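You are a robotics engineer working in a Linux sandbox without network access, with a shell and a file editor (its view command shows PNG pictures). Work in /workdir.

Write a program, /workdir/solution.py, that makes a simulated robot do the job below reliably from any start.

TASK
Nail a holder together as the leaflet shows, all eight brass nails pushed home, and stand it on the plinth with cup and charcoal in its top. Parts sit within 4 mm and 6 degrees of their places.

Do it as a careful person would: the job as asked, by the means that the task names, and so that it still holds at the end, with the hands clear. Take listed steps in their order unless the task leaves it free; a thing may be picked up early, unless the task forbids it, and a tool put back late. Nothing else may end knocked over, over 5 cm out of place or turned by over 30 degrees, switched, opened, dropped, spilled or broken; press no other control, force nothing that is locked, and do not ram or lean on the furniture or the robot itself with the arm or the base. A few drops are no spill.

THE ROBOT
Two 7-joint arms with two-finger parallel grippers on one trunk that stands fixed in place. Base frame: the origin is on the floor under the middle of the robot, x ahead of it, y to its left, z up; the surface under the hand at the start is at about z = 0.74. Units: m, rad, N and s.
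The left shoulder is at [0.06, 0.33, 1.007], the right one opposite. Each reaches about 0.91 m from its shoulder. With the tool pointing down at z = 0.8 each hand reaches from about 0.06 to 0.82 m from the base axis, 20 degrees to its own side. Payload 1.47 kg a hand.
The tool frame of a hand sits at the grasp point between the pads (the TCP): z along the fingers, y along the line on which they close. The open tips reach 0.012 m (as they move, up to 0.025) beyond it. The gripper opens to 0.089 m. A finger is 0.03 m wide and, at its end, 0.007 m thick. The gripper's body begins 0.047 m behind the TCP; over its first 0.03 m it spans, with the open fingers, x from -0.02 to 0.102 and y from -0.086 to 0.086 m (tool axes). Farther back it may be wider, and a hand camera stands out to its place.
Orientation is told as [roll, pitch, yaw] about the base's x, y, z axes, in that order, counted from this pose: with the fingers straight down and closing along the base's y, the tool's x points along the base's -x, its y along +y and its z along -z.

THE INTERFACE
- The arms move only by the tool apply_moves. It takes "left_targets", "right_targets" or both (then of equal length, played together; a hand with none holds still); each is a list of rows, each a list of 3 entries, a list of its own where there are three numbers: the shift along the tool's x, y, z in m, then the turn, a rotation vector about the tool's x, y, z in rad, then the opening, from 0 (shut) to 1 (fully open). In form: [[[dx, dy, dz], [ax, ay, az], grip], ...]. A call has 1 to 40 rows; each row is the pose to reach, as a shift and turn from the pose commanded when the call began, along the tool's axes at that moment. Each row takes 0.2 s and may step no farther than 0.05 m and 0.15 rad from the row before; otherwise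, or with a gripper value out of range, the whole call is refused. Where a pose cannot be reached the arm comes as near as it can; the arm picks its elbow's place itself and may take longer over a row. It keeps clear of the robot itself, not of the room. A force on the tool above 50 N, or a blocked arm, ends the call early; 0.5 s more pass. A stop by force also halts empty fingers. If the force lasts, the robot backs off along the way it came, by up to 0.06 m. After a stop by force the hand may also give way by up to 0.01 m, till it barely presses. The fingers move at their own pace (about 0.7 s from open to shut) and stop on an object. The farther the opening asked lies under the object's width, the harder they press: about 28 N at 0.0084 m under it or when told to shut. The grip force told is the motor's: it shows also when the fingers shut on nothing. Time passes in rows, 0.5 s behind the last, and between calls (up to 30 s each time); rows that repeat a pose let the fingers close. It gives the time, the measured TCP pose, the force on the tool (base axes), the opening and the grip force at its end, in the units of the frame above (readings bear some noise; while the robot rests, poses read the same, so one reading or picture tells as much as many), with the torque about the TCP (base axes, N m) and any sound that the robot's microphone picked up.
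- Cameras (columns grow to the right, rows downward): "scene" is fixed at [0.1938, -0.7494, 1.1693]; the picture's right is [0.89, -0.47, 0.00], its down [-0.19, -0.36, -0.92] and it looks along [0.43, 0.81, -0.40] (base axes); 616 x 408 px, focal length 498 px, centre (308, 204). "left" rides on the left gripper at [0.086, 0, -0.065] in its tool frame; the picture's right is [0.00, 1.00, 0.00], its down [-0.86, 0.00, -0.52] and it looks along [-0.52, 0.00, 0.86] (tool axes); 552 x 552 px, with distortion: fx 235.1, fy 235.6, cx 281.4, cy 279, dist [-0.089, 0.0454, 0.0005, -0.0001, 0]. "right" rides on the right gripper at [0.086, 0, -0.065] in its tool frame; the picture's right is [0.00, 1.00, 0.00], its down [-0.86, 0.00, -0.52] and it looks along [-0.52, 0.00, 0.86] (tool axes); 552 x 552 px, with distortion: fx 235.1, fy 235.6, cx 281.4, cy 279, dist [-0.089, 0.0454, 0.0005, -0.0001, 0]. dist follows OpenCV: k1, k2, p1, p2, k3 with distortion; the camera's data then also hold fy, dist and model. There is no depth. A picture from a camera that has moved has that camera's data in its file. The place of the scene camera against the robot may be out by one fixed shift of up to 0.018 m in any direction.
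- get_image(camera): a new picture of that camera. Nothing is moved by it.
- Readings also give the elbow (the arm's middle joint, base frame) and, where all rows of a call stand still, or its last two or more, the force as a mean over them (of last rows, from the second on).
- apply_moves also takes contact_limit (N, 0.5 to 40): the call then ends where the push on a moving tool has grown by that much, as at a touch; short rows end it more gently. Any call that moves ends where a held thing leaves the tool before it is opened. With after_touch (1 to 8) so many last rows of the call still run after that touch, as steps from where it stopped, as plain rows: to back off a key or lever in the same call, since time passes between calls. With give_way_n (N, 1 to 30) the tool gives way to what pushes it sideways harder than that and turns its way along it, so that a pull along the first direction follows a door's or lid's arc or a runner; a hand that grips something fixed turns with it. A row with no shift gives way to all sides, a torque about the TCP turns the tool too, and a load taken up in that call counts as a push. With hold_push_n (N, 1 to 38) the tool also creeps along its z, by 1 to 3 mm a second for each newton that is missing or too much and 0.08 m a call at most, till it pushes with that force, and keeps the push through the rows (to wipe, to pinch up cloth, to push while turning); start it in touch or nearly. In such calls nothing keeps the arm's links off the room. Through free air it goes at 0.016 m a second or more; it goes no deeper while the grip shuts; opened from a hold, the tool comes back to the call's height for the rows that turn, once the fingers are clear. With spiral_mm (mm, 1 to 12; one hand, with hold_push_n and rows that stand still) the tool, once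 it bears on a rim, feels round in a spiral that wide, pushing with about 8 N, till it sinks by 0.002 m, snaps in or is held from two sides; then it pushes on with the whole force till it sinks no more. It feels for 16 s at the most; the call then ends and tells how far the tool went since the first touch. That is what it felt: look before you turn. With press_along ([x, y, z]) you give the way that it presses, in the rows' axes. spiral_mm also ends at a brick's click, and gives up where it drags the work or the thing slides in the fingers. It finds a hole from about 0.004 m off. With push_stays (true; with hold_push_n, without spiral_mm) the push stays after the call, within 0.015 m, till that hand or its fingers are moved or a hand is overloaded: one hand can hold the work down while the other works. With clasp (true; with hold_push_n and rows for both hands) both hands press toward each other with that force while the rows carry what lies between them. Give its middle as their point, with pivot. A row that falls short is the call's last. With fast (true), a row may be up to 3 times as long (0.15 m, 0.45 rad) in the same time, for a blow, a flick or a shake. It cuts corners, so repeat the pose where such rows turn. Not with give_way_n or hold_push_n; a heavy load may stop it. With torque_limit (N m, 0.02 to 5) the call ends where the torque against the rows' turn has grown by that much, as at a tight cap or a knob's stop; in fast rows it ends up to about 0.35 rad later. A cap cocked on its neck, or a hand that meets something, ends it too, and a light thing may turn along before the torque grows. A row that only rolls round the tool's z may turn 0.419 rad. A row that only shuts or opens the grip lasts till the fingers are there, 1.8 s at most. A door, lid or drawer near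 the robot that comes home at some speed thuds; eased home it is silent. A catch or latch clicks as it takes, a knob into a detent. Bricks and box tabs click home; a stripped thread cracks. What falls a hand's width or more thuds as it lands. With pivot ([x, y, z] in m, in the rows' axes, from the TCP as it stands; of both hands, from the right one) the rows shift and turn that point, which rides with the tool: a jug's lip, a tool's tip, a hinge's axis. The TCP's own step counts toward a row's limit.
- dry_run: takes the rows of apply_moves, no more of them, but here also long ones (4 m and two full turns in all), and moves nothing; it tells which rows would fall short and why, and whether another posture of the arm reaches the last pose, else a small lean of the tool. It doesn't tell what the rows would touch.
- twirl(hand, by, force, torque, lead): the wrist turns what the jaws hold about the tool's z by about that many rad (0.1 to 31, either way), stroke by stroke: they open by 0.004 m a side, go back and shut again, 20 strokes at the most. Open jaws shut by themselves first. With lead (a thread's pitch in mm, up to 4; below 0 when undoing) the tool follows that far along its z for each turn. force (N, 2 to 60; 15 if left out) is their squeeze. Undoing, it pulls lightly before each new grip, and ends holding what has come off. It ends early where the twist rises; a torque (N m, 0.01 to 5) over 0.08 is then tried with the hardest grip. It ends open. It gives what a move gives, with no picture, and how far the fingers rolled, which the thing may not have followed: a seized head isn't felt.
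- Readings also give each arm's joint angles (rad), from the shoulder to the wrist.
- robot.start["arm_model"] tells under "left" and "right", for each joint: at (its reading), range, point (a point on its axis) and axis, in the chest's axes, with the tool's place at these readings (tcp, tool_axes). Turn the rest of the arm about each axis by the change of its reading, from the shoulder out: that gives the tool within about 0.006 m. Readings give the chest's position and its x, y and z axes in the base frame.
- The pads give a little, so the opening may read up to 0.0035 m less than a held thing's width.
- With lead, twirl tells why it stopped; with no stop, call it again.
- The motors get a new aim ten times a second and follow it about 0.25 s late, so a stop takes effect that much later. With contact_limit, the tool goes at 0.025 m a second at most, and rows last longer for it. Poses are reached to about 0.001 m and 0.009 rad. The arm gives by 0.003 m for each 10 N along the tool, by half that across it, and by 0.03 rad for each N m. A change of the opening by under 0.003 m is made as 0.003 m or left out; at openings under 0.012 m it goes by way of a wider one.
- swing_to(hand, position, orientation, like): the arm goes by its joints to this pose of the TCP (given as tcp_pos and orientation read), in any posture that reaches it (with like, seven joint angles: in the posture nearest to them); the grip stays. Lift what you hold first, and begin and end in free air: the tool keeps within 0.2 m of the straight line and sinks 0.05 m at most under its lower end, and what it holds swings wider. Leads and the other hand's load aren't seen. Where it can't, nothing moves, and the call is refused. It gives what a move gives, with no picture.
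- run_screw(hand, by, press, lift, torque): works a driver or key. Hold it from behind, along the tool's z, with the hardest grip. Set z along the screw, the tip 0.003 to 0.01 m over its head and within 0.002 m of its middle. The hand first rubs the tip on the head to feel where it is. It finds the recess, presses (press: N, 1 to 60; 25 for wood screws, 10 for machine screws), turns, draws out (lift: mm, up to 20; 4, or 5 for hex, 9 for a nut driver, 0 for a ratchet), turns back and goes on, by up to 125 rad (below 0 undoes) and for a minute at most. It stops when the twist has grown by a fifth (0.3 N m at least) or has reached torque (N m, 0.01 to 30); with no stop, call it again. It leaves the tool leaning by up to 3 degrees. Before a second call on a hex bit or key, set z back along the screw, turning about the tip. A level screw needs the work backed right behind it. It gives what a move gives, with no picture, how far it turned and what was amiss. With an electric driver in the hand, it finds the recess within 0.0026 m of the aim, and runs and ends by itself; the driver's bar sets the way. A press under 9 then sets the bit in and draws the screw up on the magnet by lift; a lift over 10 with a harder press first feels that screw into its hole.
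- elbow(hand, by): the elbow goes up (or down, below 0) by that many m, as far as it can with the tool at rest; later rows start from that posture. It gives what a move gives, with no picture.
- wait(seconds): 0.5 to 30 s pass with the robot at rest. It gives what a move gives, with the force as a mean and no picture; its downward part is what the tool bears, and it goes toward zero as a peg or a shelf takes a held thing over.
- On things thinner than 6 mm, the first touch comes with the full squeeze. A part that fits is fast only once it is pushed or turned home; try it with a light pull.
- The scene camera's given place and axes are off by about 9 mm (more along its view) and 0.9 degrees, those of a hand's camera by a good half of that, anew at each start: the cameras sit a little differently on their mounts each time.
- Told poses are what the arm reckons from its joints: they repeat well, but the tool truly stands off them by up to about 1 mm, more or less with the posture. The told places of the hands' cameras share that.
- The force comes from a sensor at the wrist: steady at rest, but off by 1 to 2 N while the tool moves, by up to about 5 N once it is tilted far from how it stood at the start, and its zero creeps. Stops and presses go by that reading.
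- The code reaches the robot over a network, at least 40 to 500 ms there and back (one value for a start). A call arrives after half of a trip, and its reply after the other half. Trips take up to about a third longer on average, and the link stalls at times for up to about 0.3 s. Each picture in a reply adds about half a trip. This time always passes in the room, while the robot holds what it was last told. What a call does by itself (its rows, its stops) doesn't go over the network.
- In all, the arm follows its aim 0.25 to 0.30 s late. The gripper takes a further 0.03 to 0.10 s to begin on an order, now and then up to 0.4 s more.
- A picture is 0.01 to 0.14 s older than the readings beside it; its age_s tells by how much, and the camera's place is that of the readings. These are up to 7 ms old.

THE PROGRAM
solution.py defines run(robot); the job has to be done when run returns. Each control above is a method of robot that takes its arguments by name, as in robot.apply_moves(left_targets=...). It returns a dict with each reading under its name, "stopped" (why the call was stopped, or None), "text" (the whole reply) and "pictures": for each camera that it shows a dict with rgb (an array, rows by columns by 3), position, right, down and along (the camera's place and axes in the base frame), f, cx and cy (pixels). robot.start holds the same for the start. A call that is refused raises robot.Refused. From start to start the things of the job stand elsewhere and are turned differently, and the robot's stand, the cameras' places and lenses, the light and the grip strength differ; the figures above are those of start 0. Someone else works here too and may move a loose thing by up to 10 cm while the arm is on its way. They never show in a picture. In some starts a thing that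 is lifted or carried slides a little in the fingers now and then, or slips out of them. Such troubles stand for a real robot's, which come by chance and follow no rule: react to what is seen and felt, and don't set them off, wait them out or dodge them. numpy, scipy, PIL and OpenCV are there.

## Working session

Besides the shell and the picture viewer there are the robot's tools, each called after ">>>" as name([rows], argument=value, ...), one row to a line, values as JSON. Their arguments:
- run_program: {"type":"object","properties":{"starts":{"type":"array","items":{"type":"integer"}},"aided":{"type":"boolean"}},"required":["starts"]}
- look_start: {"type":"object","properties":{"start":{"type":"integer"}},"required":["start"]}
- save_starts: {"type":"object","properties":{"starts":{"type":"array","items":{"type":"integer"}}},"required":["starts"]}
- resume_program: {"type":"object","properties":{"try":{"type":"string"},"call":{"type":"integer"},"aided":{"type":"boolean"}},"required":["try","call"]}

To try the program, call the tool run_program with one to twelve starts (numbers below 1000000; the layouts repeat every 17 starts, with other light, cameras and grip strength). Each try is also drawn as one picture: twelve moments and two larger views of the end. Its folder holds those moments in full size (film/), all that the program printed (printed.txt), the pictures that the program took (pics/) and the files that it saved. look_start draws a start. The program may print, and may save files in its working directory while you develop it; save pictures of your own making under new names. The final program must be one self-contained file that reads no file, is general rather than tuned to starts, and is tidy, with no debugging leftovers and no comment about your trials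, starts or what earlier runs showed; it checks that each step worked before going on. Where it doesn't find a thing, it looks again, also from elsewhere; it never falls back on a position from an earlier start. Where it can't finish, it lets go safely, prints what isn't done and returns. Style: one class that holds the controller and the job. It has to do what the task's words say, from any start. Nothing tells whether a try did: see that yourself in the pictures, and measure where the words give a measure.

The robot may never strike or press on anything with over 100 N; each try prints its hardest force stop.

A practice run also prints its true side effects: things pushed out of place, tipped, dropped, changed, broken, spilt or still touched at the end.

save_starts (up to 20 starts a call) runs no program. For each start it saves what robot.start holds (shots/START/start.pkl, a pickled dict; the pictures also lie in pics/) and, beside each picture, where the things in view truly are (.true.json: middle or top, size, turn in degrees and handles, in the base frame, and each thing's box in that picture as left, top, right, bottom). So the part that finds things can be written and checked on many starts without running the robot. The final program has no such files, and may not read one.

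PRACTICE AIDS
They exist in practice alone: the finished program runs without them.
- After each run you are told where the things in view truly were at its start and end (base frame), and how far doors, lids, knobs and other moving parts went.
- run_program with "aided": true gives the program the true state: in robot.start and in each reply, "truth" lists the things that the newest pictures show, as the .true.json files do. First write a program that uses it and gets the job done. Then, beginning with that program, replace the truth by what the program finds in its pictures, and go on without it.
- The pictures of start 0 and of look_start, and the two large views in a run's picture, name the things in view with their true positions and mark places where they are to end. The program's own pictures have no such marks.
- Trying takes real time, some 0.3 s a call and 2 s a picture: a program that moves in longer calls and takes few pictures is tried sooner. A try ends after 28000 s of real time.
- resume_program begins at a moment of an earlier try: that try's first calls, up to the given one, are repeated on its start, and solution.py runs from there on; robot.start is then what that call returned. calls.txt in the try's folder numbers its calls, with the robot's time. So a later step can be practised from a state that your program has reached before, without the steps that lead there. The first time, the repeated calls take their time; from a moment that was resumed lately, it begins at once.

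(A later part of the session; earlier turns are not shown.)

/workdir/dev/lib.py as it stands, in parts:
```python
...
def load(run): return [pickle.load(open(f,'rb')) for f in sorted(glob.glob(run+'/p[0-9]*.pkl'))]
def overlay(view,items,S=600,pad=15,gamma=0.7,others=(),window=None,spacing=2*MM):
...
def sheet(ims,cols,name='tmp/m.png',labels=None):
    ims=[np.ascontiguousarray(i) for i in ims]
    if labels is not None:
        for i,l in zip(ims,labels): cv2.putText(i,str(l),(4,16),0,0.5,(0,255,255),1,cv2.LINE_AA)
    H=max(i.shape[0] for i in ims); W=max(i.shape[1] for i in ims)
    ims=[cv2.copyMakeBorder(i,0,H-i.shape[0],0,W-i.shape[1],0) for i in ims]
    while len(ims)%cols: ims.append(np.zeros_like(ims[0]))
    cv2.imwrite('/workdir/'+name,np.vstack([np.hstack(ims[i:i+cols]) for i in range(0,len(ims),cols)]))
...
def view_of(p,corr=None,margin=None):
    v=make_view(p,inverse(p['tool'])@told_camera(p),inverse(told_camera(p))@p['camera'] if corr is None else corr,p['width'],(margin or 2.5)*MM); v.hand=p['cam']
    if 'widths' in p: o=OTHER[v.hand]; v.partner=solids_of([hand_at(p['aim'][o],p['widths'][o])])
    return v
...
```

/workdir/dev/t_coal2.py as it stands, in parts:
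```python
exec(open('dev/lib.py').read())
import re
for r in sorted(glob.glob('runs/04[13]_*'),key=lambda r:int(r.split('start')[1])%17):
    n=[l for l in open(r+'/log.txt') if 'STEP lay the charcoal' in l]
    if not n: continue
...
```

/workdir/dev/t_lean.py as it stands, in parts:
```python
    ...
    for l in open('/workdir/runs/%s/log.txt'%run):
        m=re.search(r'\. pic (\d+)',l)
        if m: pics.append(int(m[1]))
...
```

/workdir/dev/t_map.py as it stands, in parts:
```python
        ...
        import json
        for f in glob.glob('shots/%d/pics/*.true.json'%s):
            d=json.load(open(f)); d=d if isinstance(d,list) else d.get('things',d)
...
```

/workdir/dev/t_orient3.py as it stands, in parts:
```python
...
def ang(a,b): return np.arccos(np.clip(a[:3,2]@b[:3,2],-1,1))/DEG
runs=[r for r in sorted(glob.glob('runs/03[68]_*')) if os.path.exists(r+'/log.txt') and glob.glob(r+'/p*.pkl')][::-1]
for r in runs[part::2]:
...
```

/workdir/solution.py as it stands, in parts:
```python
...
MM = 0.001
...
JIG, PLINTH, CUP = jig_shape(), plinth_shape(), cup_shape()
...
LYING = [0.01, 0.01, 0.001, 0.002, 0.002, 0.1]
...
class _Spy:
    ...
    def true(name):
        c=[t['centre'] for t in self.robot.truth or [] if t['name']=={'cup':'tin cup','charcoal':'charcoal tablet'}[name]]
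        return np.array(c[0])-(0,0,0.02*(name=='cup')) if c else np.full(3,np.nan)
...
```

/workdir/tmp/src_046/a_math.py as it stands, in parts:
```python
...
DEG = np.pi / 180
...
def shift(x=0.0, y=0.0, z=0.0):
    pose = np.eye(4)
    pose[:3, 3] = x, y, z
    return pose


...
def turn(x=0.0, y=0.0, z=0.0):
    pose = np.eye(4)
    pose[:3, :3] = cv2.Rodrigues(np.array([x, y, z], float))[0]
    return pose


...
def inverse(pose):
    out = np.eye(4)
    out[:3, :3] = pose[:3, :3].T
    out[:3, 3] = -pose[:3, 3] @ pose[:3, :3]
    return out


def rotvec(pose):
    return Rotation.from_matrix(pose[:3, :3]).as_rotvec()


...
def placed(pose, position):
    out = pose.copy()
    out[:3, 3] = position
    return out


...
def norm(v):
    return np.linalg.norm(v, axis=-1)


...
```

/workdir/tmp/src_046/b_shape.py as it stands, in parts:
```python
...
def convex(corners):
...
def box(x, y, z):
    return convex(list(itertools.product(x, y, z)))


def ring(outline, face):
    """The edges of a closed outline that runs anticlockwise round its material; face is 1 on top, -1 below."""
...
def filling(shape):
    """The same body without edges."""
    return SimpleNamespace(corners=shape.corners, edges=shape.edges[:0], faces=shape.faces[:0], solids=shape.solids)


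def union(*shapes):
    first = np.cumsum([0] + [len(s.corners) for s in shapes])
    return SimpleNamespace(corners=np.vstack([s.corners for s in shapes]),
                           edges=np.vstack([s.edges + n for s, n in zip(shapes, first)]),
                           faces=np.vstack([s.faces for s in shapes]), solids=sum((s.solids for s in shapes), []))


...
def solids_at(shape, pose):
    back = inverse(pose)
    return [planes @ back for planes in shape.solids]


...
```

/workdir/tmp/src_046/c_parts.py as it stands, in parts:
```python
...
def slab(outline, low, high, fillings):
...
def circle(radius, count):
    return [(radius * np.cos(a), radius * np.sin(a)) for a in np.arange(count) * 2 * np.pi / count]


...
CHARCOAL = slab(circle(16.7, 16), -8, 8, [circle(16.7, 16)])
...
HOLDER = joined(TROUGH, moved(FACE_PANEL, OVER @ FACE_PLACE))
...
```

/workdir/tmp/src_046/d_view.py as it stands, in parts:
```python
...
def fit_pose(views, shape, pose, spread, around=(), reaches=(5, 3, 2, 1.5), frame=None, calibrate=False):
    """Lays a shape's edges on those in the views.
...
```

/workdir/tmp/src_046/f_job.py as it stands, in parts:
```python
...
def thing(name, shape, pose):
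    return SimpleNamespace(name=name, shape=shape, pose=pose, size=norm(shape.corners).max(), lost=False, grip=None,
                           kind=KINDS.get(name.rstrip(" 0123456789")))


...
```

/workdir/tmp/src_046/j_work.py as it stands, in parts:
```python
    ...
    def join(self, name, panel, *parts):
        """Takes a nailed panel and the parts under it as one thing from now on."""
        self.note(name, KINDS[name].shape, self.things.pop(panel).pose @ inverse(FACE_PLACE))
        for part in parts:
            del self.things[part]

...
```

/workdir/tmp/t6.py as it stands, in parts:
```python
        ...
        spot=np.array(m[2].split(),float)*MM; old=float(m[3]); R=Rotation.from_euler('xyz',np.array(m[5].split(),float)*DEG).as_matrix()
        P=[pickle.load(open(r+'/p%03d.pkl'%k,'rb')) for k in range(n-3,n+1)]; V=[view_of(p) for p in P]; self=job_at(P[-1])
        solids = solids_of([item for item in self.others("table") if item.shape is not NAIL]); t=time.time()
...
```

>>> run_program(starts=[265,276,261,264,259,257], aided=true)

```text
start 265: the program ran to its end; ended at 92 s after 49 calls; force stops 0; side effects: none; picture: runs/047_start265/film.png
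truly, at the start (base frame, m): small plinth middle [0.576, -0.227, 0.76], turned -96.0 degrees; drilled side panel middle [0.47, 0.322, 0.78], turned -98.0 degrees; drilled side panel middle [0.423, 0.328, 0.78], turned -98.0 degrees; drilled keyhole panel middle [0.628, 0.295, 0.764], turned -169.0 degrees; drilled keyhole panel middle [0.603, 0.417, 0.764], turned -169.0 degrees; tin cup middle [0.566, -0.368, 0.76], turned -112.0 degrees; charcoal tablet middle [0.413, -0.065, 0.748], turned 28.0 degrees; brass dome nail middle [0.641, -0.38, 0.744], turned -63.0 degrees; brass dome nail middle [0.683, -0.445, 0.744], turned 176.0 degrees; brass dome nail middle [0.672, -0.254, 0.744], turned 98.0 degrees; brass dome nail middle [0.673, -0.289, 0.744], turned -168.0 degrees; brass dome nail middle [0.42, -0.01, 0.744], turned 172.0 degrees; brass dome nail middle [0.713, -0.279, 0.744], turned 76.0 degrees; slotted block middle [0.447, 0.325, 0.754], turned -98.0 degrees; nail block middle [0.462, -0.27, 0.746], turned -90.0 degrees; panel rest middle [0.616, 0.353, 0.75], turned -79.0 degrees
truly, at the end (base frame, m): small plinth middle [0.576, -0.227, 0.76], turned -96.0 degrees; drilled side panel middle [0.47, 0.322, 0.78], turned -98.0 degrees; drilled side panel middle [0.423, 0.328, 0.78], turned -98.0 degrees; drilled keyhole panel middle [0.628, 0.295, 0.764], turned -169.0 degrees; drilled keyhole panel middle [0.603, 0.417, 0.764], turned -169.0 degrees; tin cup middle [0.566, -0.368, 0.76], turned -111.0 degrees; charcoal tablet middle [0.568, -0.368, 0.752], turned 0.0 degrees; brass dome nail middle [0.555, -0.468, 0.744], turned -173.0 degrees; brass dome nail middle [0.641, -0.38, 0.744], turned -63.0 degrees; brass dome nail middle [0.683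, -0.445, 0.744], turned 176.0 degrees; brass dome nail middle [0.672, -0.254, 0.744], turned 98.0 degrees; brass dome nail middle [0.673, -0.289, 0.744], turned -168.0 degrees; brass dome nail middle [0.42, -0.01, 0.744], turned 172.0 degrees; brass dome nail middle [0.765, -0.275, 0.744], turned 120.0 degrees; brass dome nail middle [0.713, -0.279, 0.744], turned 76.0 degrees; nail block middle [0.462, -0.27, 0.746], turned -90.0 degrees
char [ 0.3 0.1 -1.1] | char(held) [-1.  0.2 -1.5] | cup [ 0.3 -0.4 -0.8] | lean 1 | BEFORE [ 0.4 -0.9 18. ] | OPEN [-0.2 -2.2 13. ] | cup [-0.3 -0.3 -2.2] | END [ 0.7 -1.9 12. ]

start 276: the program ran to its end; ended at 119 s after 57 calls; force stops 0; side effects: none; picture: runs/047_start276/film.png
truly, at the start (base frame, m): small plinth middle [0.305, 0.037, 0.76], turned -8.0 degrees; drilled side panel middle [0.359, 0.286, 0.78], turned -99.0 degrees; drilled side panel middle [0.312, 0.294, 0.78], turned -99.0 degrees; drilled keyhole panel middle [0.498, 0.289, 0.764], turned 179.0 degrees; drilled keyhole panel middle [0.5, 0.414, 0.764], turned 179.0 degrees; tin cup middle [0.602, -0.26, 0.76], turned -100.0 degrees; charcoal tablet middle [0.302, -0.4, 0.748], turned -149.0 degrees; brass dome nail middle [0.291, -0.293, 0.744], turned -16.0 degrees; brass dome nail middle [0.439, -0.459, 0.744], turned 161.0 degrees; brass dome nail middle [0.47, -0.223, 0.744], turned 168.0 degrees; brass dome nail middle [0.441, -0.168, 0.744], turned -63.0 degrees; brass dome nail middle [0.441, -0.268, 0.744], turned 112.0 degrees; nail block middle [0.362, -0.27, 0.746], turned -90.0 degrees; leaflet middle [0.699, 0.044, 0.873], turned -89.0 degrees; slotted block middle [0.335, 0.29, 0.754], turned -99.0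 degrees
truly, at the end (base frame, m): small plinth middle [0.305, 0.037, 0.76], turned -8.0 degrees; drilled side panel middle [0.359, 0.286, 0.78], turned -99.0 degrees; drilled side panel middle [0.312, 0.294, 0.78], turned -99.0 degrees; drilled keyhole panel middle [0.498, 0.289, 0.764], turned 179.0 degrees; drilled keyhole panel middle [0.5, 0.414, 0.764], turned 179.0 degrees; tin cup middle [0.604, -0.26, 0.76], turned -101.0 degrees; charcoal tablet middle [0.607, -0.256, 0.752], turned -56.0 degrees; brass dome nail middle [0.527, -0.173, 0.744], turned -132.0 degrees; brass dome nail middle [0.439, -0.459, 0.744], turned 161.0 degrees; brass dome nail middle [0.533, -0.225, 0.744], turned 133.0 degrees; brass dome nail middle [0.47, -0.223, 0.744], turned 168.0 degrees; brass dome nail middle [0.441, -0.168, 0.744], turned -63.0 degrees; brass dome nail middle [0.441, -0.268, 0.744], turned 112.0 degrees; brass dome nail middle [0.668, -0.354, 0.744], turned 66.0 degrees; nail block middle [0.362, -0.27, 0.746], turned -90.0 degrees; panel rest middle [0.499, 0.349, 0.75], turned -91.0 degrees
char [-0.6 -0.5 -1.4] | char(held) [-1.3 0.2 -0.4] | cup [ 1.5 -1.1 1.1] | lean -16 | BEFORE [ 3.3 -1.4 19. ] | OPEN [ 4.5 -2.2 12. ] | cup [1.2 0.9 1.1] | char [-0.4 -0.2 -1. ] | cup [ 0.1 0.6 -1.3] | char [-0.1 -0.2 -0.7] | END [ 4.4 2.4 12. ]

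start 261: the program ran to its end; ended at 117 s after 54 calls; force stops 0; side effects: none; picture: runs/047_start261/film.png
truly, at the start (base frame, m): small plinth middle [0.435, -0.163, 0.76], turned -102.0 degrees; drilled side panel middle [0.301, 0.376, 0.78], turned -105.0 degrees; drilled side panel middle [0.255, 0.388, 0.78], turned -105.0 degrees; drilled keyhole panel middle [0.439, 0.306, 0.764], turned -180.0 degrees; drilled keyhole panel middle [0.438, 0.431, 0.764], turned -180.0 degrees; tin cup middle [0.443, -0.294, 0.76], turned -149.0 degrees; charcoal tablet middle [0.274, -0.036, 0.748], turned -171.0 degrees; brass dome nail middle [0.229, -0.036, 0.744], turned 139.0 degrees; brass dome nail middle [0.28, -0.381, 0.744], turned 114.0 degrees; brass dome nail middle [0.619, -0.268, 0.744], turned 135.0 degrees; brass dome nail middle [0.315, -0.332, 0.744], turned 86.0 degrees; brass dome nail middle [0.247, 0.079, 0.744], turned -152.0 degrees; brass dome nail middle [0.264, 0.039, 0.744], turned 52.0 degrees; brass dome nail middle [0.299, -0.119, 0.744], turned 6.0 degrees; brass dome nail middle [0.366, -0.433, 0.744], turned -115.0 degrees; leaflet middle [0.648, 0.046, 0.873], turned -91.0 degrees
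truly, at the end (base frame, m): small plinth middle [0.435, -0.163, 0.76], turned -102.0 degrees; drilled side panel middle [0.301, 0.376, 0.78], turned -105.0 degrees; drilled side panel middle [0.255, 0.388, 0.78], turned -105.0 degrees; drilled keyhole panel middle [0.439, 0.306, 0.764], turned -180.0 degrees; drilled keyhole panel middle [0.438, 0.431, 0.764], turned -180.0 degrees; tin cup middle [0.443, -0.295, 0.76], turned -149.0 degrees; charcoal tablet middle [0.444, -0.297, 0.752], turned 66.0 degrees; brass dome nail middle [0.229, -0.036, 0.744], turned 139.0 degrees; brass dome nail middle [0.28, -0.381, 0.744], turned 114.0 degrees; brass dome nail middle [0.619, -0.268, 0.744], turned 135.0 degrees; brass dome nail middle [0.315, -0.332, 0.744], turned 86.0 degrees; brass dome nail middle [0.247, 0.079, 0.744], turned -152.0 degrees; brass dome nail middle [0.264, 0.039, 0.744], turned 52.0 degrees; brass dome nail middle [0.299, -0.119, 0.744], turned 6.0 degrees; brass dome nail middle [0.366, -0.433, 0.744], turned -115.0 degrees; nail block middle [0.312, -0.22, 0.746], turned -90.0 degrees
char [-0.9 0.7 -0.9] | char(held) [-1.9 0.1 -1.6] | cup [ 0.  1.1 -0. ] | lean -2 | BEFORE [ 1.9 1.2 20. ] | OPEN [ 0.2 2.2 14. ] | cup [-0.9 -0.2 -1.3] | char [-3.1 0.1 -4.2] | cup [-0.2 0.6 -1.3] | END [ 2.2 -0.5 12. ]

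start 264: the program ran to its end; ended at 110 s after 46 calls; force stops 0; side effects: none; picture: runs/047_start264/film.png
truly, at the start (base frame, m): small plinth middle [0.553, -0.188, 0.76], turned -77.0 degrees; drilled side panel middle [0.414, 0.326, 0.78], turned -104.0 degrees; drilled side panel middle [0.367, 0.338, 0.78], turned -104.0 degrees; drilled keyhole panel middle [0.558, 0.343, 0.764], turned 170.0 degrees; drilled keyhole panel middle [0.581, 0.466, 0.764], turned 170.0 degrees; tin cup middle [0.642, -0.362, 0.76], turned 169.0 degrees; charcoal tablet middle [0.455, -0.393, 0.748], turned 168.0 degrees; brass dome nail middle [0.387, 0.049, 0.744], turned 7.0 degrees; brass dome nail middle [0.411, -0.363, 0.744], turned 56.0 degrees; brass dome nail middle [0.351, 0.01, 0.744], turned -23.0 degrees; brass dome nail middle [0.353, -0.351, 0.744], turned 29.0 degrees; brass dome nail middle [0.342, -0.306, 0.744], turned -82.0 degrees; brass dome nail middle [0.39, -0.083, 0.744], turned -47.0 degrees; nail block middle [0.412, -0.22, 0.746], turned -90.0 degrees; leaflet middle [0.746, 0.04, 0.873], turned -90.0 degrees; slotted block middle [0.391, 0.332, 0.754], turned -104.0 degrees
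truly, at the end (base frame, m): small plinth middle [0.553, -0.188, 0.76], turned -77.0 degrees; drilled side panel middle [0.414, 0.326, 0.78], turned -104.0 degrees; drilled side panel middle [0.367, 0.338, 0.78], turned -104.0 degrees; drilled keyhole panel middle [0.558, 0.343, 0.764], turned 170.0 degrees; drilled keyhole panel middle [0.581, 0.466, 0.764], turned 170.0 degrees; tin cup middle [0.641, -0.362, 0.76], turned 169.0 degrees; charcoal tablet middle [0.643, -0.363, 0.752], turned 81.0 degrees; brass dome nail middle [0.532, -0.339, 0.744], turned -128.0 degrees; brass dome nail middle [0.387, 0.049, 0.744], turned 7.0 degrees; brass dome nail middle [0.411, -0.363, 0.744], turned 56.0 degrees; brass dome nail middle [0.351, 0.01, 0.744], turned -23.0 degrees; brass dome nail middle [0.353, -0.351, 0.744], turned 29.0 degrees; brass dome nail middle [0.526, -0.28, 0.744], turned 38.0 degrees; brass dome nail middle [0.342, -0.306, 0.744], turned -82.0 degrees; brass dome nail middle [0.39, -0.083, 0.744], turned -47.0 degrees; slotted block middle [0.391, 0.332, 0.754], turned -104.0 degrees
truly, parts that move: light switch turns from -8 (shut) to 8 (open) degrees: 8 at the start, 8 to 8 on the way, 8 at the end
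char [-0.7 -0.3 -0.7] | char(held) [-1.4 0.5 -0.4] | cup [-1. -0.3 0.2] | lean -1 | BEFORE [ 1.  0.2 19. ] | OPEN [ 2.2 -0.6 12. ] | cup [-0.3 0.1 -0.5] | END [ 2.1 -0.6 12. ]

start 259: the program ran to its end; ended at 67 s after 27 calls; force stops 0; side effects: none; picture: runs/047_start259/film.png
truly, at the start (base frame, m): small plinth middle [0.305, 0.037, 0.76], turned -8.0 degrees; drilled side panel middle [0.359, 0.286, 0.78], turned -99.0 degrees; drilled side panel middle [0.312, 0.294, 0.78], turned -99.0 degrees; drilled keyhole panel middle [0.498, 0.289, 0.764], turned 179.0 degrees; drilled keyhole panel middle [0.5, 0.414, 0.764], turned 179.0 degrees; tin cup middle [0.602, -0.26, 0.76], turned -100.0 degrees; charcoal tablet middle [0.302, -0.4, 0.748], turned -149.0 degrees; brass dome nail middle [0.291, -0.293, 0.744], turned -16.0 degrees; brass dome nail middle [0.439, -0.459, 0.744], turned 161.0 degrees; nail block middle [0.362, -0.27, 0.746], turned -90.0 degrees; leaflet middle [0.699, 0.044, 0.873], turned -89.0 degrees; slotted block middle [0.335, 0.29, 0.754], turned -99.0 degrees
truly, at the end (base frame, m): small plinth middle [0.305, 0.037, 0.76], turned -8.0 degrees; drilled side panel middle [0.359, 0.286, 0.78], turned -99.0 degrees; drilled side panel middle [0.312, 0.294, 0.78], turned -99.0 degrees; drilled keyhole panel middle [0.498, 0.289, 0.764], turned 179.0 degrees; drilled keyhole panel middle [0.5, 0.414, 0.764], turned 179.0 degrees; tin cup middle [0.602, -0.26, 0.76], turned -100.0 degrees; charcoal tablet middle [0.37, -0.451, 0.748], turned -151.0 degrees; brass dome nail middle [0.291, -0.293, 0.744], turned -16.0 degrees; nail block middle [0.362, -0.27, 0.746], turned -90.0 degrees;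 panel rest middle [0.499, 0.349, 0.75], turned -91.0 degrees; slotted block middle [0.335, 0.29, 0.754], turned -99.0 degrees; brass thumb nut middle [0.48, 0.65, 0.747], turned -90.0 degrees; short slat middle [0.352, 0.66, 0.753], turned 0.0 degrees; brass thumb nut middle [0.545, 0.65, 0.747], turned -90.0 degrees; waxed holder middle [0.52, 0.74, 0.819], turned -90.0 degrees; short slat middle [0.352, 0.709, 0.753], turned 0.0 degrees
truly, parts that move: light switch turns from -8 (shut) to 8 (open) degrees: 8 at the start, 8 to 8 on the way, 8 at the end
~~~~~~~~~~~^^^^^^^^^^^^^^^^^^^^^^^^^^^^^^^^^^^
  File "solution.py", line 1906, in confirm
    raise Trouble(f"the {item.name} isn't where it was")
<run_path>.Trouble: the charcoal isn't where it was

char [-57.5 25.9  0.2]

start 257: the program ran to its end; ended at 113 s after 48 calls; force stops 0; side effects: none; picture: runs/047_start257/film.png
truly, at the start (base frame, m): small plinth middle [0.564, -0.068, 0.76], turned -80.0 degrees; drilled side panel middle [0.412, 0.458, 0.78], turned -72.0 degrees; drilled side panel middle [0.367, 0.443, 0.78], turned -72.0 degrees; drilled keyhole panel middle [0.55, 0.413, 0.764], turned 180.0 degrees; drilled keyhole panel middle [0.55, 0.538, 0.764], turned 180.0 degrees; tin cup middle [0.633, -0.209, 0.76], turned 63.0 degrees; charcoal tablet middle [0.546, -0.2, 0.748], turned -102.0 degrees; brass dome nail middle [0.521, -0.263, 0.744], turned 100.0 degrees; brass dome nail middle [0.423, -0.254, 0.744], turned 9.0 degrees; brass dome nail middle [0.384, 0.085, 0.744], turned 111.0 degrees; brass dome nail middle [0.609, 0.011, 0.744], turned -12.0 degrees; brass dome nail middle [0.476, -0.147, 0.744], turned -92.0 degrees; brass dome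 nail middle [0.554, -0.151, 0.744], turned 74.0 degrees; brass dome nail middle [0.345, 0.03, 0.744], turned 134.0 degrees; nail block middle [0.412, -0.12, 0.746], turned -90.0 degrees
truly, at the end (base frame, m): small plinth middle [0.564, -0.068, 0.76], turned -80.0 degrees; drilled side panel middle [0.412, 0.458, 0.78], turned -72.0 degrees; drilled side panel middle [0.367, 0.443, 0.78], turned -72.0 degrees; drilled keyhole panel middle [0.55, 0.413, 0.764], turned 180.0 degrees; drilled keyhole panel middle [0.55, 0.538, 0.764], turned 180.0 degrees; tin cup middle [0.633, -0.209, 0.76], turned 63.0 degrees; charcoal tablet middle [0.633, -0.21, 0.752], turned 173.0 degrees; brass dome nail middle [0.521, -0.263, 0.744], turned 100.0 degrees; brass dome nail middle [0.423, -0.254, 0.744], turned 9.0 degrees; brass dome nail middle [0.384, 0.085, 0.744], turned 111.0 degrees; brass dome nail middle [0.476, -0.147, 0.744], turned -92.0 degrees; brass dome nail middle [0.554, -0.151, 0.744], turned 74.0 degrees; brass dome nail middle [0.345, 0.03, 0.744], turned 134.0 degrees; slotted block middle [0.389, 0.45, 0.754], turned -72.0 degrees; panel rest middle [0.55, 0.473, 0.75], turned -90.0 degrees; nail block middle [0.412, -0.12, 0.746], turned -90.0 degrees
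char [-0.6 0.1 -1.2] | char(held) [-1.1 0.8 -1. ] | cup [-0.9 0.4 -1. ] | lean -2 | BEFORE [ 0.9 0.5 18. ] | OPEN [-0.9 -0.5 12. ] | cup [-1.  0.4 -0.5] | END [-0.9 -0.5 12. ]
```

```bash
cd /workdir && cp tmp/final_046.py solution.py && sed -n '/^def visible_edges/,/^def ground_grid/p' src/d_view.py; cat > dev/t_bias0.py <<'E'
exec(open('dev/lib.py').read())
import re,json
def truth(s,name):
    for f in glob.glob('shots/%d/pics/*.true.json'%(s%17)):
        for t in json.load(open(f))['things']:
            if t['name']==name: return np.array(t['centre'])
D=[]
for r in sorted(glob.glob('runs/03[68]_*')+glob.glob('runs/04[13]_*')):
    L=open(r+'/log.txt').read(); s=int(r.split('start')[1])
    if 'sits charcoal' not in L: continue
    T=L[L.index('STEP hang the cup'):]
    n=[int(x) for x in re.findall(r'\. pic (\d+) ',T)]
    if len(n)!=6: continue
    P=[pickle.load(open(r+'/p%03d.pkl'%i,'rb')) for i in n]
    D.append((s,P,truth(s,'tin cup'),truth(s,'charcoal tablet'),truth(s,'small plinth')))
pickle.dump(D,open('tmp/bias.pkl','wb')); print(len(D),[d[0] for d in D if d[2] is None or d[3] is None])
ims=[]
for s,P,*_ in D[-4:-2]:
    for k,pose in ((0,P[0]['things']['cup']),(1,P[1]['tool']@P[1]['load'][P[1]['cam']][1]),(2,P[2]['things']['cup'])):
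        v=view_of(P[k]); pose=fit_pose([v],CUP,pose,LYING)[0]
        ims.append(overlay(v,[(CUP,pose)],S=600,pad=6,spacing=4*MM))
sheet(ims,3)
E
python3 dev/t_bias0.py
```

```text
def visible_edges(view, samples, pose, solids):
    points = carry(pose, samples.points)
    facing = dot(samples.faces @ pose[:3, :3].T, unit(view.camera[:3, 3] - points)[:, None])
    index = np.flatnonzero(facing.max(1) > 0.12)
    return index[in_sight(view, points[index], solids)]


def edges_shown(views, shape, pose, around):
    """How many metres of a shape's edges the views show."""
    samples = edge_samples(shape, 5 * MM)
    return 5 * MM * sum(len(visible_edges(view, samples, pose, solids_at(shape, pose) + around)) for view in views)


def find_edges(view, points, along, reach):
    """For points on model edges: the nearby picture edge, the measure across it, and its strength from 0 to 1.

    The unit of length is a pixel or, close by, 0.6 mm.
    """
    pixels = project(view, points)
    scale = np.maximum(0.6 * MM * view.focal[0] / norm(points - view.camera[:3, 3]), 1)[:, None]
    tangent = unit(project(view, points + along * MM) - pixels) * scale
    across = tangent[:, ::-1] * [1, -1]
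    steps = np.arange(-reach - 1, reach + 1.1, 0.5)
    line = pixels[:, None] + steps[:, None] * across[:, None]
    profile = sum(sample(view.tone, line + k * tangent[:, None]) for k in (-1.5, -0.5, 0.5, 1.5)) / 4
    slope = norm(profile[:, 2:] - profile[:, :-2])
    before, here, after, steps = slope[:, :-2], slope[:, 1:-1], slope[:, 2:], steps[2:-2]
    merit = np.sqrt(here) * (here >= before) * (here > after) * np.exp(-(steps / reach) ** 2)
    rows, best = np.arange(len(pixels)), merit.argmax(1)
    before, here, after = before[rows, best], here[rows, best], after[rows, best]
    offset = steps[best] + np.clip(0.25 * (after - before) / np.maximum(2 * here - before - after, 1e-6), -0.25, 0.25)
    strength = np.clip((here - 0.015) / 0.06, 0, 1) * (merit[rows, best] > 0)
    return pixels + offset[:, None] * across, across / scale ** 2, strength


def solve(misfit, weights, spread, tolerance, start):
    """Robust least squares for small changes that are expected within their spread."""
    change = start.copy()
    base = misfit(change)
    slopes = np.stack([(misfit(change + step) - base) / 1e-5 for step in 1e-5 * np.eye(len(change))], 1)
    prior = np.diag(1 / np.square(spread))
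    for _ in range(6):
        trust = weights / (1 + ((base + slopes @ (change - start)) / tolerance) ** 2) ** 2
        change = start - np.linalg.solve(slopes.T @ (slopes * trust[:, None]) + prior, slopes.T @ (base * trust) + prior @ start)
    return change


def nudge(change):
    return shift(*change[:3]) @ turn(*change[3:6])


def nudged(pose, change, frame=None):
    """A pose shifted along and turned about a frame's axes, or else the base axes at the pose's own origin."""
    frame = shift(*pose[:3, 3]) if frame is None else frame
    return frame @ nudge(change) @ inverse(frame) @ pose


def told_camera(picture):
    told = np.eye(4)
    told[:3, :3] = Rotation.from_matrix(np.transpose([picture["right"], picture["down"], picture["along"]])).as_matrix()
    return placed(told, picture["position"])


def make_view(picture, mount, correction, width, margin):
    rgb = np.asarray(picture["rgb"], np.float32)
    told = told_camera(picture)
    view = SimpleNamespace(rgb=rgb, tone=cv2.GaussianBlur(np.sqrt(rgb + 8) / 5, (0, 0), 0.6), width=width, partner=[],
                           told=told, camera=told @ correction, tool=told @ inverse(mount),
                           dist=np.array(picture.get("dist", np.zeros(5)), float),
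                           focal=np.array([picture["f"], picture.get("fy", picture["f"])]),
                           centre=np.array([picture["cx"], picture["cy"]]) - 0.5)
    view.widest = 1.3 * np.sum((view.centre / view.focal) ** 2)
    view.free = free_of_hand(view, margin)
    return view


def fit_pose(views, shape, pose, spread, around=(), reaches=(5, 3, 2, 1.5), frame=None, calibrate=False):
    """Lays a shape's edges on those in the views.

    The spread says how far the pose may move and turn in the frame. Gives the pose, the share
    of the edges that agree, and (when calibrating) what is to be added to the cameras' poses.
    """
    samples = edge_samples(shape, 2 * MM)
    spread = np.maximum(np.r_[spread, [5 * MM] * 3 + [0.01] * 3] if calibrate else spread, 1e-7) * 0.3
    change, agreement = np.zeros(len(spread)), 0.0

    def camera(view, c):
        return view.camera @ nudge(c[6:]) if calibrate else view.camera

    def misfit(c):
        points = carry(nudged(pose, c, frame), samples.points)
        return np.concatenate([dot(project(v, points[i], camera(v, c)) - at, across) for v, i, at, across, _ in found])

    for reach in reaches:
        now, found = nudged(pose, change, frame), []
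        for view in views:
            trial = SimpleNamespace(**{**vars(view), "camera": camera(view, change)})
            index = visible_edges(trial, samples, now, solids_at(shape, now) + list(around))
            if len(index):
                found.append((view, index) + find_edges(trial, carry(now, samples.points[index]),
                                                        samples.along[index] @ now[:3, :3].T, reach))
        if sum(len(f[1]) for f in found) < 20:
            return pose, 0.0, np.eye(4)
        strength = np.concatenate([f[4] for f in found])
        change = solve(misfit, strength, spread, 0.6 * reach, change)
        agreement = np.mean(strength * np.exp(-misfit(change) ** 2))
    return nudged(pose, change, frame), agreement, nudge(change[6:]) if calibrate else np.eye(4)


def best_fit(views, shape, pose, spread, around, frame, steps):
    """Of fits that begin a step away from a pose, the best and its agreement. Far or hidden ones are doubted."""
    fits, expected = [], max(edges_shown(views, shape, pose, around), MM)
    for step in np.vstack([np.zeros(6), steps * spread]):
        fit, agreement, _ = fit_pose(views, shape, nudged(pose, step, frame), spread, around, (12, 8, 5, 3, 2, 1.5), frame)
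        doubt = min(8 * apart(fit, pose)[0], 0.05) + max(1 - edges_shown(views, shape, fit, around) / expected, 0) ** 2 / 2
        fits.append((agreement - doubt, fit, agreement))
        merit, best, agreement = max(fits, key=lambda fit: fit[0])
        if merit > 0.9 - 0.5 * len(fits) / len(steps) and sum(close(fit[1], best, MM, DEG) for fit in fits) > 2:
            break
    return best, agreement


def ground_grid(low, high, cell):
43 []
```

View /workdir/tmp/m.png

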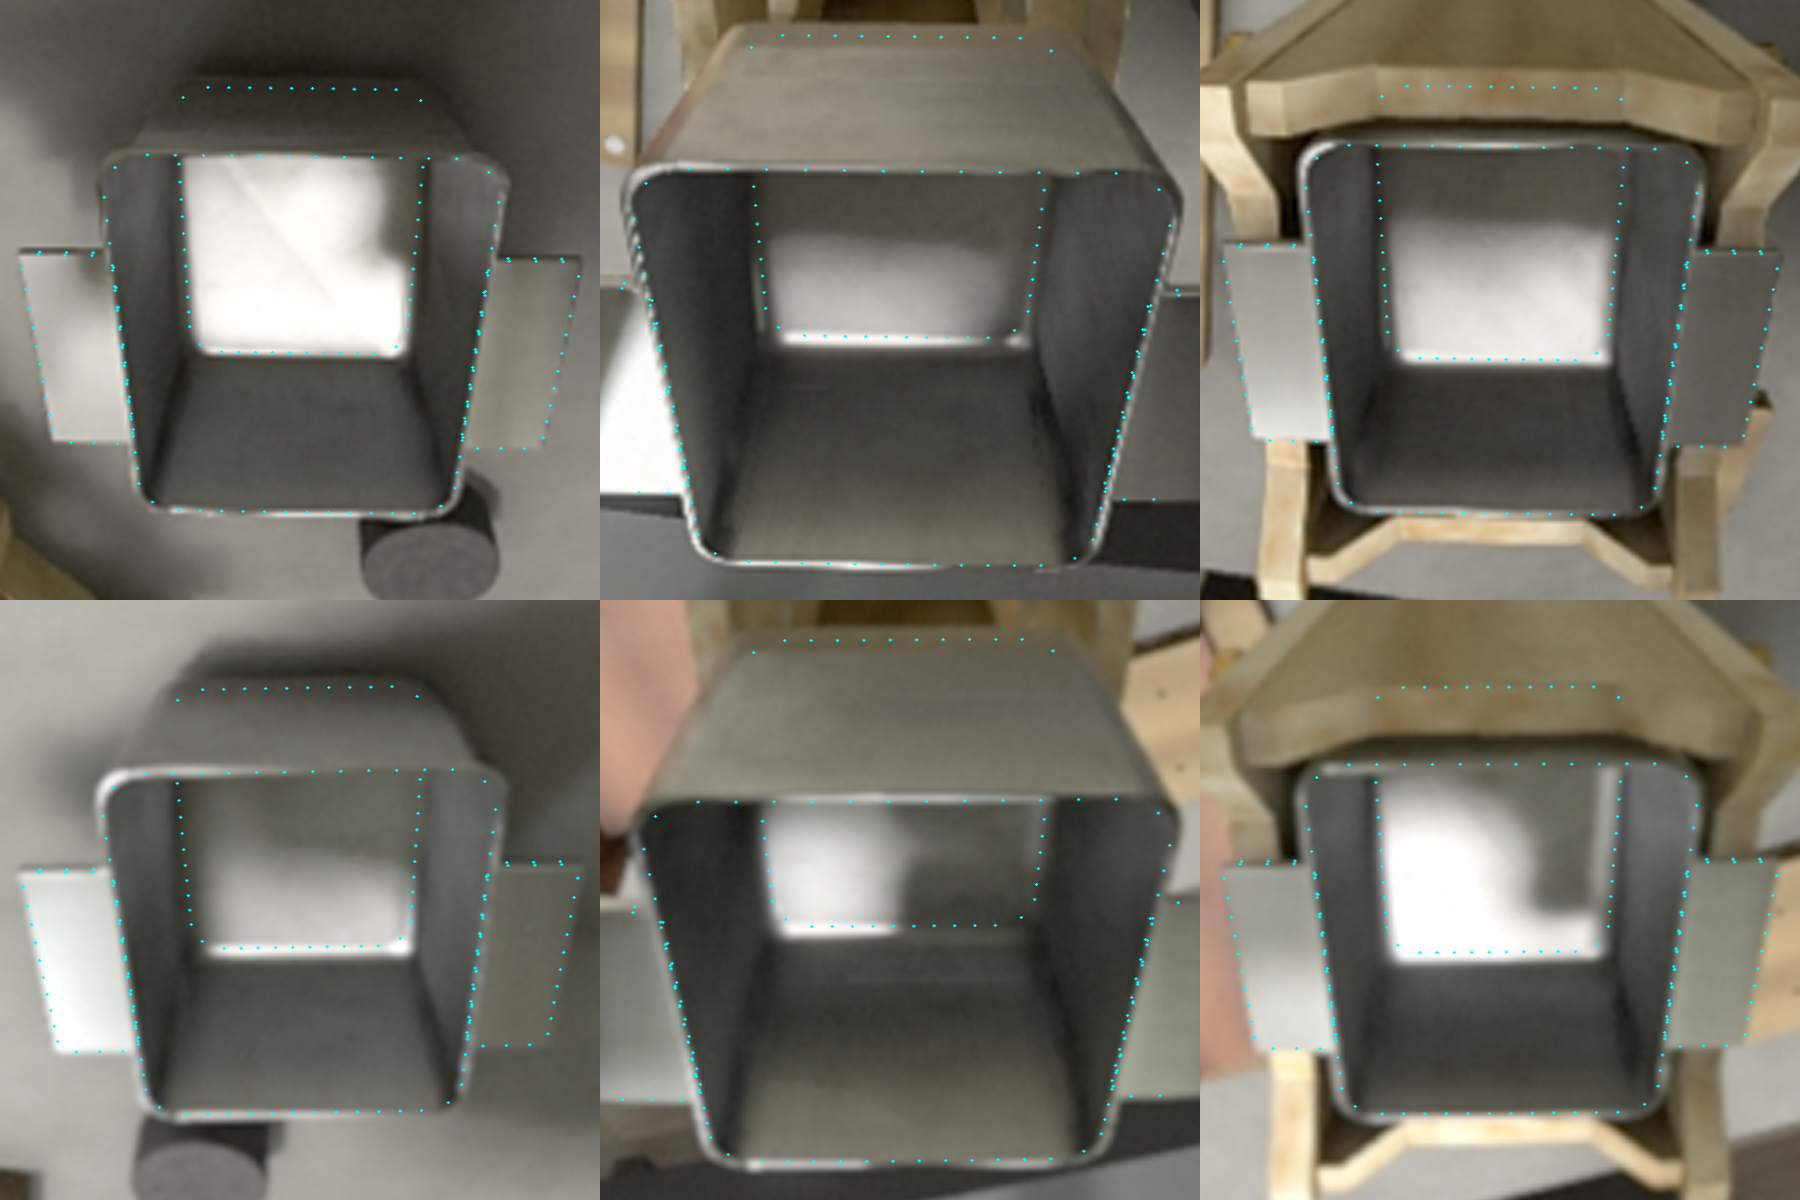

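```bash
cd /workdir && nproc && cat > dev/t_bias1.py <<'E'
exec(open('dev/lib.py').read())
from multiprocessing import Pool
D=pickle.load(open('tmp/bias.pkl','rb')); V=[[view_of(p) for p in d[1]] for d in D]
def cupm(rx=28.2,ry=35.5,tab=42,th=19,fx=23.8,fy=30.4,ix=23.2,iy=29.6,t0=None,tz=(39.3,40.1)):
    def rim(x, y, z):
        half = [(x, 4 - y), (x, y - 4), (x - 4, y), (4 - x, y)]
        return [(a, b, z) for a, b in half] + [(-a, -b, z) for a, b in half]
    top, foot = rim(28.2, 35.5, 40), rim(fx, fy, 0)
    walls = [[(x * k, y * k, z) for x, y, z in (top[i], top[i - 1], foot[i], foot[i - 1]) for k in (0.975, 1)] for i in range(8)]
    return union(ring(rim(rx,ry,40), 1), ring(foot, -1), ring(rim(ix, iy, 0.8), 1),
                 *[filling(convex(wall)) for wall in walls + [foot + rim(fx, fy, 0.8)]],
                 *[box((s * (t0 or rx), s * tab), (-th, th), tz) for s in (-1, 1)])
def flat(tool): y=tool[:3,1]; return turn(z=np.arctan2(y[1],y[0])+np.pi/2)[:3,:3]
R=(12,8,5,3,2,1.5)
def st(a): a=np.array(a); return ' '.join('%+.1f±%.1f'%(m,s) for m,s in zip(a.mean(0),a.std(0)))
def cup_eval(a):
    kw,zs=a; C=cupm(**kw); sp=[0.01,0.01,zs,0.002,0.002,0.1]; E={k:[] for k in('pick','held','hung','hover','two','z3','agr')}
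    for (s,P,tc,tk,tp),v in zip(D,V):
        p,ag,_=fit_pose([v[0]],C,placed(P[0]['things']['cup'],(*P[0]['things']['cup'][:2,3],0.74)),sp,(),R); e=(p[:3,3]-tc+(0,0,0.02))
        if norm(e)<0.005:
            E['pick'].append((e@flat(P[0]['tool'])/MM)[::2]); E['agr'].append([ag*10])
            old=fit_pose([v[0]],CUP,P[0]['things']['cup'],LYING,(),R)[0]; eo=(old[:3,3]-tc+(0,0,0.02))@flat(P[0]['tool'])
            T=P[1]['tool']; h0=T@P[1]['load'][P[1]['cam']][1]; h=fit_pose([v[1]],C,h0,[0.01,0.002,0.01,0.005,0.15,0.1],(),R,T@shift(z=0.02))[0]
            E['held'].append((((h-h0)[:3,3]@flat(T)+eo)/MM)[:1])
        H=solids_at(HOLDER,P[4]['things']['holder']); c0=placed(P[4]['things']['cup'],(*P[4]['things']['cup'][:2,3],P[4]['things']['holder'][2,3]+0.028))
        ref=fit_pose([v[2],v[2],v[4],v[5]],C,c0,[0.01,0.01,0.003,0.01,0.01,0.1],H)[0]; E['z3'].append([(ref[2,3]-P[4]['things']['holder'][2,3])/MM])
        for k,i in (('hung',2),('hover',4)):
            E[k].append(((fit_pose([v[i]],C,c0,sp,H,R)[0]-ref)[:3,3]@flat(P[i]['tool'])/MM)[::2])
    return '%s z%g: '%(kw,zs)+' | '.join(k+' '+st(e) for k,e in E.items() if e)
if __name__=='__main__':
    A=eval(sys.argv[1])
    with Pool(min(len(A),os.cpu_count())) as pool:
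        for l in pool.map(cup_eval,A): print(l)
E
time python3 dev/t_bias1.py "[({},0.001),({},0.0001),(dict(rx=27.8,ry=35.1),0.001),(dict(rx=27.8,ry=35.1),0.0001),(dict(rx=27.8,ry=35.1,tab=42.2,ix=23.6,iy=30.2),0.001),(dict(rx=28,ry=35.2,tab=42.2,ix=23.6,iy=30.2),0.0003)]"; python3 - <<'E'
exec(open('/workdir/dev/lib.py').read())
print(thing('cup',CUP,np.eye(4)).size)
E
```

```text
2
{} z0.001: pick -0.5±0.6 -0.6±0.3 | held -1.3±1.1 | hung -0.4±0.4 -0.5±0.4 | hover -0.4±0.4 +0.1±0.5 | z3 +28.1±0.6 | agr +7.1±0.5
{} z0.0001: pick +0.0±0.7 -0.0±0.0 | held -1.3±1.1 | hung -0.0±0.5 -0.1±0.5 | hover -0.5±0.5 -0.1±0.6 | z3 +28.1±0.6 | agr +6.7±0.6
{'rx': 27.8, 'ry': 35.1} z0.001: pick +0.1±0.6 +0.1±0.3 | held -0.1±1.1 | hung -0.1±0.5 -0.3±0.4 | hover -0.3±0.5 -0.4±0.5 | z3 +28.4±0.5 | agr +7.1±0.3
{'rx': 27.8, 'ry': 35.1} z0.0001: pick +0.0±0.6 +0.0±0.0 | held -0.1±1.1 | hung -0.2±0.5 -0.4±0.5 | hover -0.3±0.5 -0.4±0.5 | z3 +28.4±0.5 | agr +7.0±0.3
{'rx': 27.8, 'ry': 35.1, 'tab': 42.2, 'ix': 23.6, 'iy': 30.2} z0.001: pick +0.3±0.6 +0.0±0.3 | held +0.4±0.9 | hung -0.0±0.5 -0.3±0.4 | hover -0.4±0.6 -0.2±0.5 | z3 +28.3±0.4 | agr +7.2±0.4
{'rx': 28, 'ry': 35.2, 'tab': 42.2, 'ix': 23.6, 'iy': 30.2} z0.0003: pick +0.2±0.5 -0.1±0.1 | held -0.4±1.0 | hung +0.0±0.6 -0.1±0.4 | hover -0.5±0.5 -0.1±0.5 | z3 +28.1±0.5 | agr +7.2±0.4
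0.06109836331686799
real	0m19.512s
user	0m30.768s
sys	0m2.089s
```

```bash
cd /workdir && cat > dev/t_bias2.py <<'E'
import sys; src=open('dev/t_bias1.py').read(); exec(src[:src.index("if __name__")])
def chain(a):
    name,kw,sp=a; k,OLD,z=(0,CUP,0.74) if name=='cup' else (3,CHARCOAL,0.748)
    C=cupm(**kw) if name=='cup' else slab(circle(kw['r'],kw.get('n',16)),-kw.get('h',8),kw.get('h',8),[circle(kw['r'],kw.get('n',16))])
    E={k:[] for k in('pick','change','held','tilt','agr')}
    for (s,P,tc,tk,tp),v in zip(D,V):
        t=tc-(0,0,0.02) if name=='cup' else tk; p0=P[k]['things'][name]; F=flat(P[k]['tool'])
        p,ag,_=fit_pose([v[k]],C,placed(p0,(*p0[:2,3],z)),LYING,(),R); e=(p[:3,3]-t)@F
        if norm(e)>0.005: continue
        eo=(fit_pose([v[k]],OLD,p0,LYING,(),R)[0][:3,3]-t)@F
        T=P[k+1]['tool']; h0=shift(*flat(T)@(e-eo)*(1,1,1))@T@P[k+1]['load'][P[k+1]['cam']][1]
        h,ag2,_=fit_pose([v[k+1]],C,h0,sp,(),R,T@shift(z=0.02)); c=(h-h0)[:3,3]@flat(T)
        E['pick'].append(e[::2]/MM); E['change'].append(c[::2]/MM); E['held'].append((c+e)[::2]/MM); E['agr'].append([10*ag,10*ag2]); E['tilt'].append([(rotvec(h@inverse(h0))@flat(T))[1]/DEG])
    return '%s %s %s: '%(name,kw,sp[0])+' | '.join(k+' '+st(e) for k,e in E.items() if e)+' zmin %s'%np.sort(np.array(E['change'])[:,1])[:4].round(1)
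if __name__=='__main__':
    A=eval(sys.argv[1])
    with Pool(2) as pool:
        for l in pool.map(chain,A): print(l)
    E=[]
    for (s,P,tc,tk,tp),v in zip(D,V):
        e=(P[2]['things']['holder'][:3,3]-tp-(0,0,0.076))
        if norm(e)<0.005: E.append(e@flat(P[1]['tool'])/MM)
    print('holder',len(E),st(E))
E
python3 dev/t_bias2.py "[('cup',{},SUNK),('cup',dict(rx=27.8,ry=35.1),SUNK),('cup',dict(rx=27.8,ry=35.1,tab=42.2,ix=23.6,iy=30.2),SUNK),('charcoal',dict(r=16.7),SUNK),('charcoal',dict(r=16.5),SUNK),('charcoal',dict(r=16.45),SUNK),('charcoal',dict(r=16.5,h=7.8),SUNK),('charcoal',dict(r=16.5),SPANNED)]"
```

```text
cup {} 0.0003: pick -0.5±0.6 -0.6±0.3 | change +0.0±0.5 +0.0±1.2 | held -0.5±0.8 -0.6±1.2 | tilt -0.1±1.1 | agr +7.1±0.5 +7.1±0.6 zmin [-5.  -4.3 -0.5 -0.3]
cup {'rx': 27.8, 'ry': 35.1} 0.0003: pick +0.1±0.6 +0.1±0.3 | change -0.0±0.5 -0.0±1.1 | held +0.1±0.8 +0.0±1.2 | tilt +0.0±1.1 | agr +7.1±0.3 +7.0±0.5 zmin [-4.8 -4.4 -0.4 -0.4]
cup {'rx': 27.8, 'ry': 35.1, 'tab': 42.2, 'ix': 23.6, 'iy': 30.2} 0.0003: pick +0.3±0.6 +0.0±0.3 | change +0.1±0.4 +0.0±1.1 | held +0.4±0.8 +0.0±1.1 | tilt -0.3±0.9 | agr +7.2±0.4 +7.3±0.3 zmin [-4.6 -4.3 -0.4 -0.3]
charcoal {'r': 16.7} 0.0003: pick -0.4±0.7 -0.1±0.1 | change +0.0±0.2 +0.2±0.6 | held -0.3±0.7 +0.0±0.5 | tilt -0.4±1.6 | agr +7.1±0.7 +7.3±0.8 zmin [-1.2 -0.6 -0.6 -0.5]
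charcoal {'r': 16.5} 0.0003: pick -0.3±0.7 -0.1±0.1 | change -0.0±0.2 +0.2±0.5 | held -0.3±0.7 +0.1±0.5 | tilt +0.1±1.4 | agr +7.7±0.7 +7.8±0.8 zmin [-1.1 -0.7 -0.6 -0.5]
charcoal {'r': 16.45} 0.0003: pick -0.3±0.7 -0.1±0.1 | change -0.0±0.2 +0.2±0.5 | held -0.3±0.7 +0.1±0.5 | tilt +0.2±1.4 | agr +7.8±0.8 +7.9±0.8 zmin [-1.1 -0.6 -0.6 -0.5]
charcoal {'r': 16.5, 'h': 7.8} 0.0003: pick -0.3±0.6 -0.1±0.1 | change -0.0±0.2 +0.3±0.5 | held -0.4±0.7 +0.2±0.5 | tilt +0.1±1.2 | agr +8.1±0.7 +8.2±0.8 zmin [-1.  -0.5 -0.4 -0.4]
charcoal {'r': 16.5} 0.01: pick -0.3±0.7 -0.1±0.1 | change -0.5±1.5 -0.3±1.3 | held -0.8±1.6 -0.4±1.3 | tilt +0.4±1.2 | agr +7.7±0.7 +8.2±0.9 zmin [-2.3 -1.9 -1.7 -1.7]
holder 39 -0.0±1.0 -0.6±1.3 -0.0±0.4
```

```bash
cd /workdir && cat > dev/t_bias3.py <<'E'
import sys; src=open('dev/t_bias2.py').read(); exec(src[:src.rindex("if __name__")])
_fit=fit_pose; rng=np.random.default_rng(0)
_g=dict(globals()); exec(''.join(l for l in open('src/d_view.py').read().split('def best_fit')[1].split('\ndef ')[0].join(['def best_fit','']).splitlines(True)),_g)
def fit_pose(views,shape,pose,spread,around=(),reaches=None,frame=None):
    if reaches is None: return _fit(views,shape,pose,spread,around)
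    steps=rng.normal(0,0.6,(25,6)) if frame is None else rng.normal(0,0.7,(300,6))
    if frame is None: pose=shift(*rng.normal(0,0.0007,3))@pose
    return (*_g['best_fit'](views,shape,pose,spread,list(around),frame,steps),None)
def job(a): return chain(a) if len(a)==3 else cup_eval(a)
if __name__=='__main__':
    with Pool(2) as pool:
        for l in pool.map(job,eval(sys.argv[1]),1): print(l)
E
time python3 dev/t_bias3.py "[('cup',{},SUNK),('cup',dict(rx=27.8,ry=35.1),SUNK),('cup',dict(rx=27.8,ry=35.1,tab=42.2,ix=23.6,iy=30.2),SUNK),('charcoal',dict(r=16.7),SUNK),('charcoal',dict(r=16.5,h=7.8),SUNK),('charcoal',dict(r=16.35,h=7.8),SUNK),('charcoal',dict(r=16.2,h=7.8),SUNK),({},0.001),(dict(rx=27.8,ry=35.1),0.001),(dict(rx=27.8,ry=35.1,tab=42.2,ix=23.6,iy=30.2),0.001)]"
```

```text
cup {} 0.0003: pick -0.6±0.7 -0.8±0.5 | change -0.1±0.8 +0.1±1.2 | held -0.7±1.0 -0.7±1.2 | tilt -0.2±1.1 | agr +7.2±0.4 +7.5±0.3 zmin [-4.8 -3.9 -0.6 -0.6]
cup {'rx': 27.8, 'ry': 35.1} 0.0003: pick +0.2±0.7 +0.1±0.4 | change +0.3±0.9 -0.0±1.0 | held +0.5±0.9 +0.1±1.2 | tilt -0.3±1.0 | agr +7.2±0.3 +7.5±0.3 zmin [-4.6 -3.5 -0.8 -0.7]
cup {'rx': 27.8, 'ry': 35.1, 'tab': 42.2, 'ix': 23.6, 'iy': 30.2} 0.0003: pick +0.2±0.6 -0.0±0.5 | change +0.2±0.7 +0.1±1.2 | held +0.5±1.0 +0.1±1.2 | tilt -0.3±1.0 | agr +7.3±0.4 +7.6±0.3 zmin [-4.5 -4.2 -0.6 -0.5]
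charcoal {'r': 16.7} 0.0003: pick -0.9±0.8 -0.9±0.8 | change -0.5±0.4 -0.1±0.9 | held -1.4±0.9 -1.0±1.1 | tilt +0.1±2.4 | agr +7.6±0.8 +7.9±0.7 zmin [-3.4 -1.4 -1.4 -1.2]
charcoal {'r': 16.5, 'h': 7.8} 0.0003: pick -0.5±0.7 -0.2±0.8 | change -0.3±0.3 -0.2±0.8 | held -0.8±0.7 -0.4±0.7 | tilt +0.2±1.6 | agr +8.3±0.8 +8.3±0.6 zmin [-2.  -1.7 -1.6 -1.3]
charcoal {'r': 16.35, 'h': 7.8} 0.0003: pick -0.2±0.7 +0.1±0.6 | change -0.3±0.3 -0.2±0.8 | held -0.4±0.6 -0.0±0.7 | tilt +0.3±1.4 | agr +8.2±0.8 +8.4±0.6 zmin [-1.7 -1.5 -1.3 -1.1]
charcoal {'r': 16.2, 'h': 7.8} 0.0003: pick +0.2±0.7 +0.7±0.5 | change -0.2±0.3 -0.2±0.7 | held +0.0±0.7 +0.5±0.5 | tilt +0.5±1.4 | agr +8.0±0.8 +8.4±0.6 zmin [-1.8 -1.5 -1.3 -1.2]
{} z0.001: pick -0.5±0.6 -0.7±0.5 | held -1.1±1.1 | hung -0.4±0.7 -0.5±0.6 | hover -0.4±0.7 +0.3±1.2 | z3 +28.1±0.6 | agr +7.2±0.4
{'rx': 27.8, 'ry': 35.1} z0.001: pick +0.2±0.7 +0.1±0.4 | held +0.2±1.1 | hung -0.2±0.5 -0.3±0.5 | hover -0.3±0.7 -0.5±1.0 | z3 +28.4±0.5 | agr +7.2±0.3
{'rx': 27.8, 'ry': 35.1, 'tab': 42.2, 'ix': 23.6, 'iy': 30.2} z0.001: pick +0.3±0.7 +0.0±0.5 | held +0.6±1.1 | hung -0.1±0.5 -0.3±0.5 | hover -0.3±0.8 -0.2±1.0 | z3 +28.3±0.4 | agr +7.3±0.4
real	5m45.148s
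user	10m11.755s
sys	0m1.882s
```

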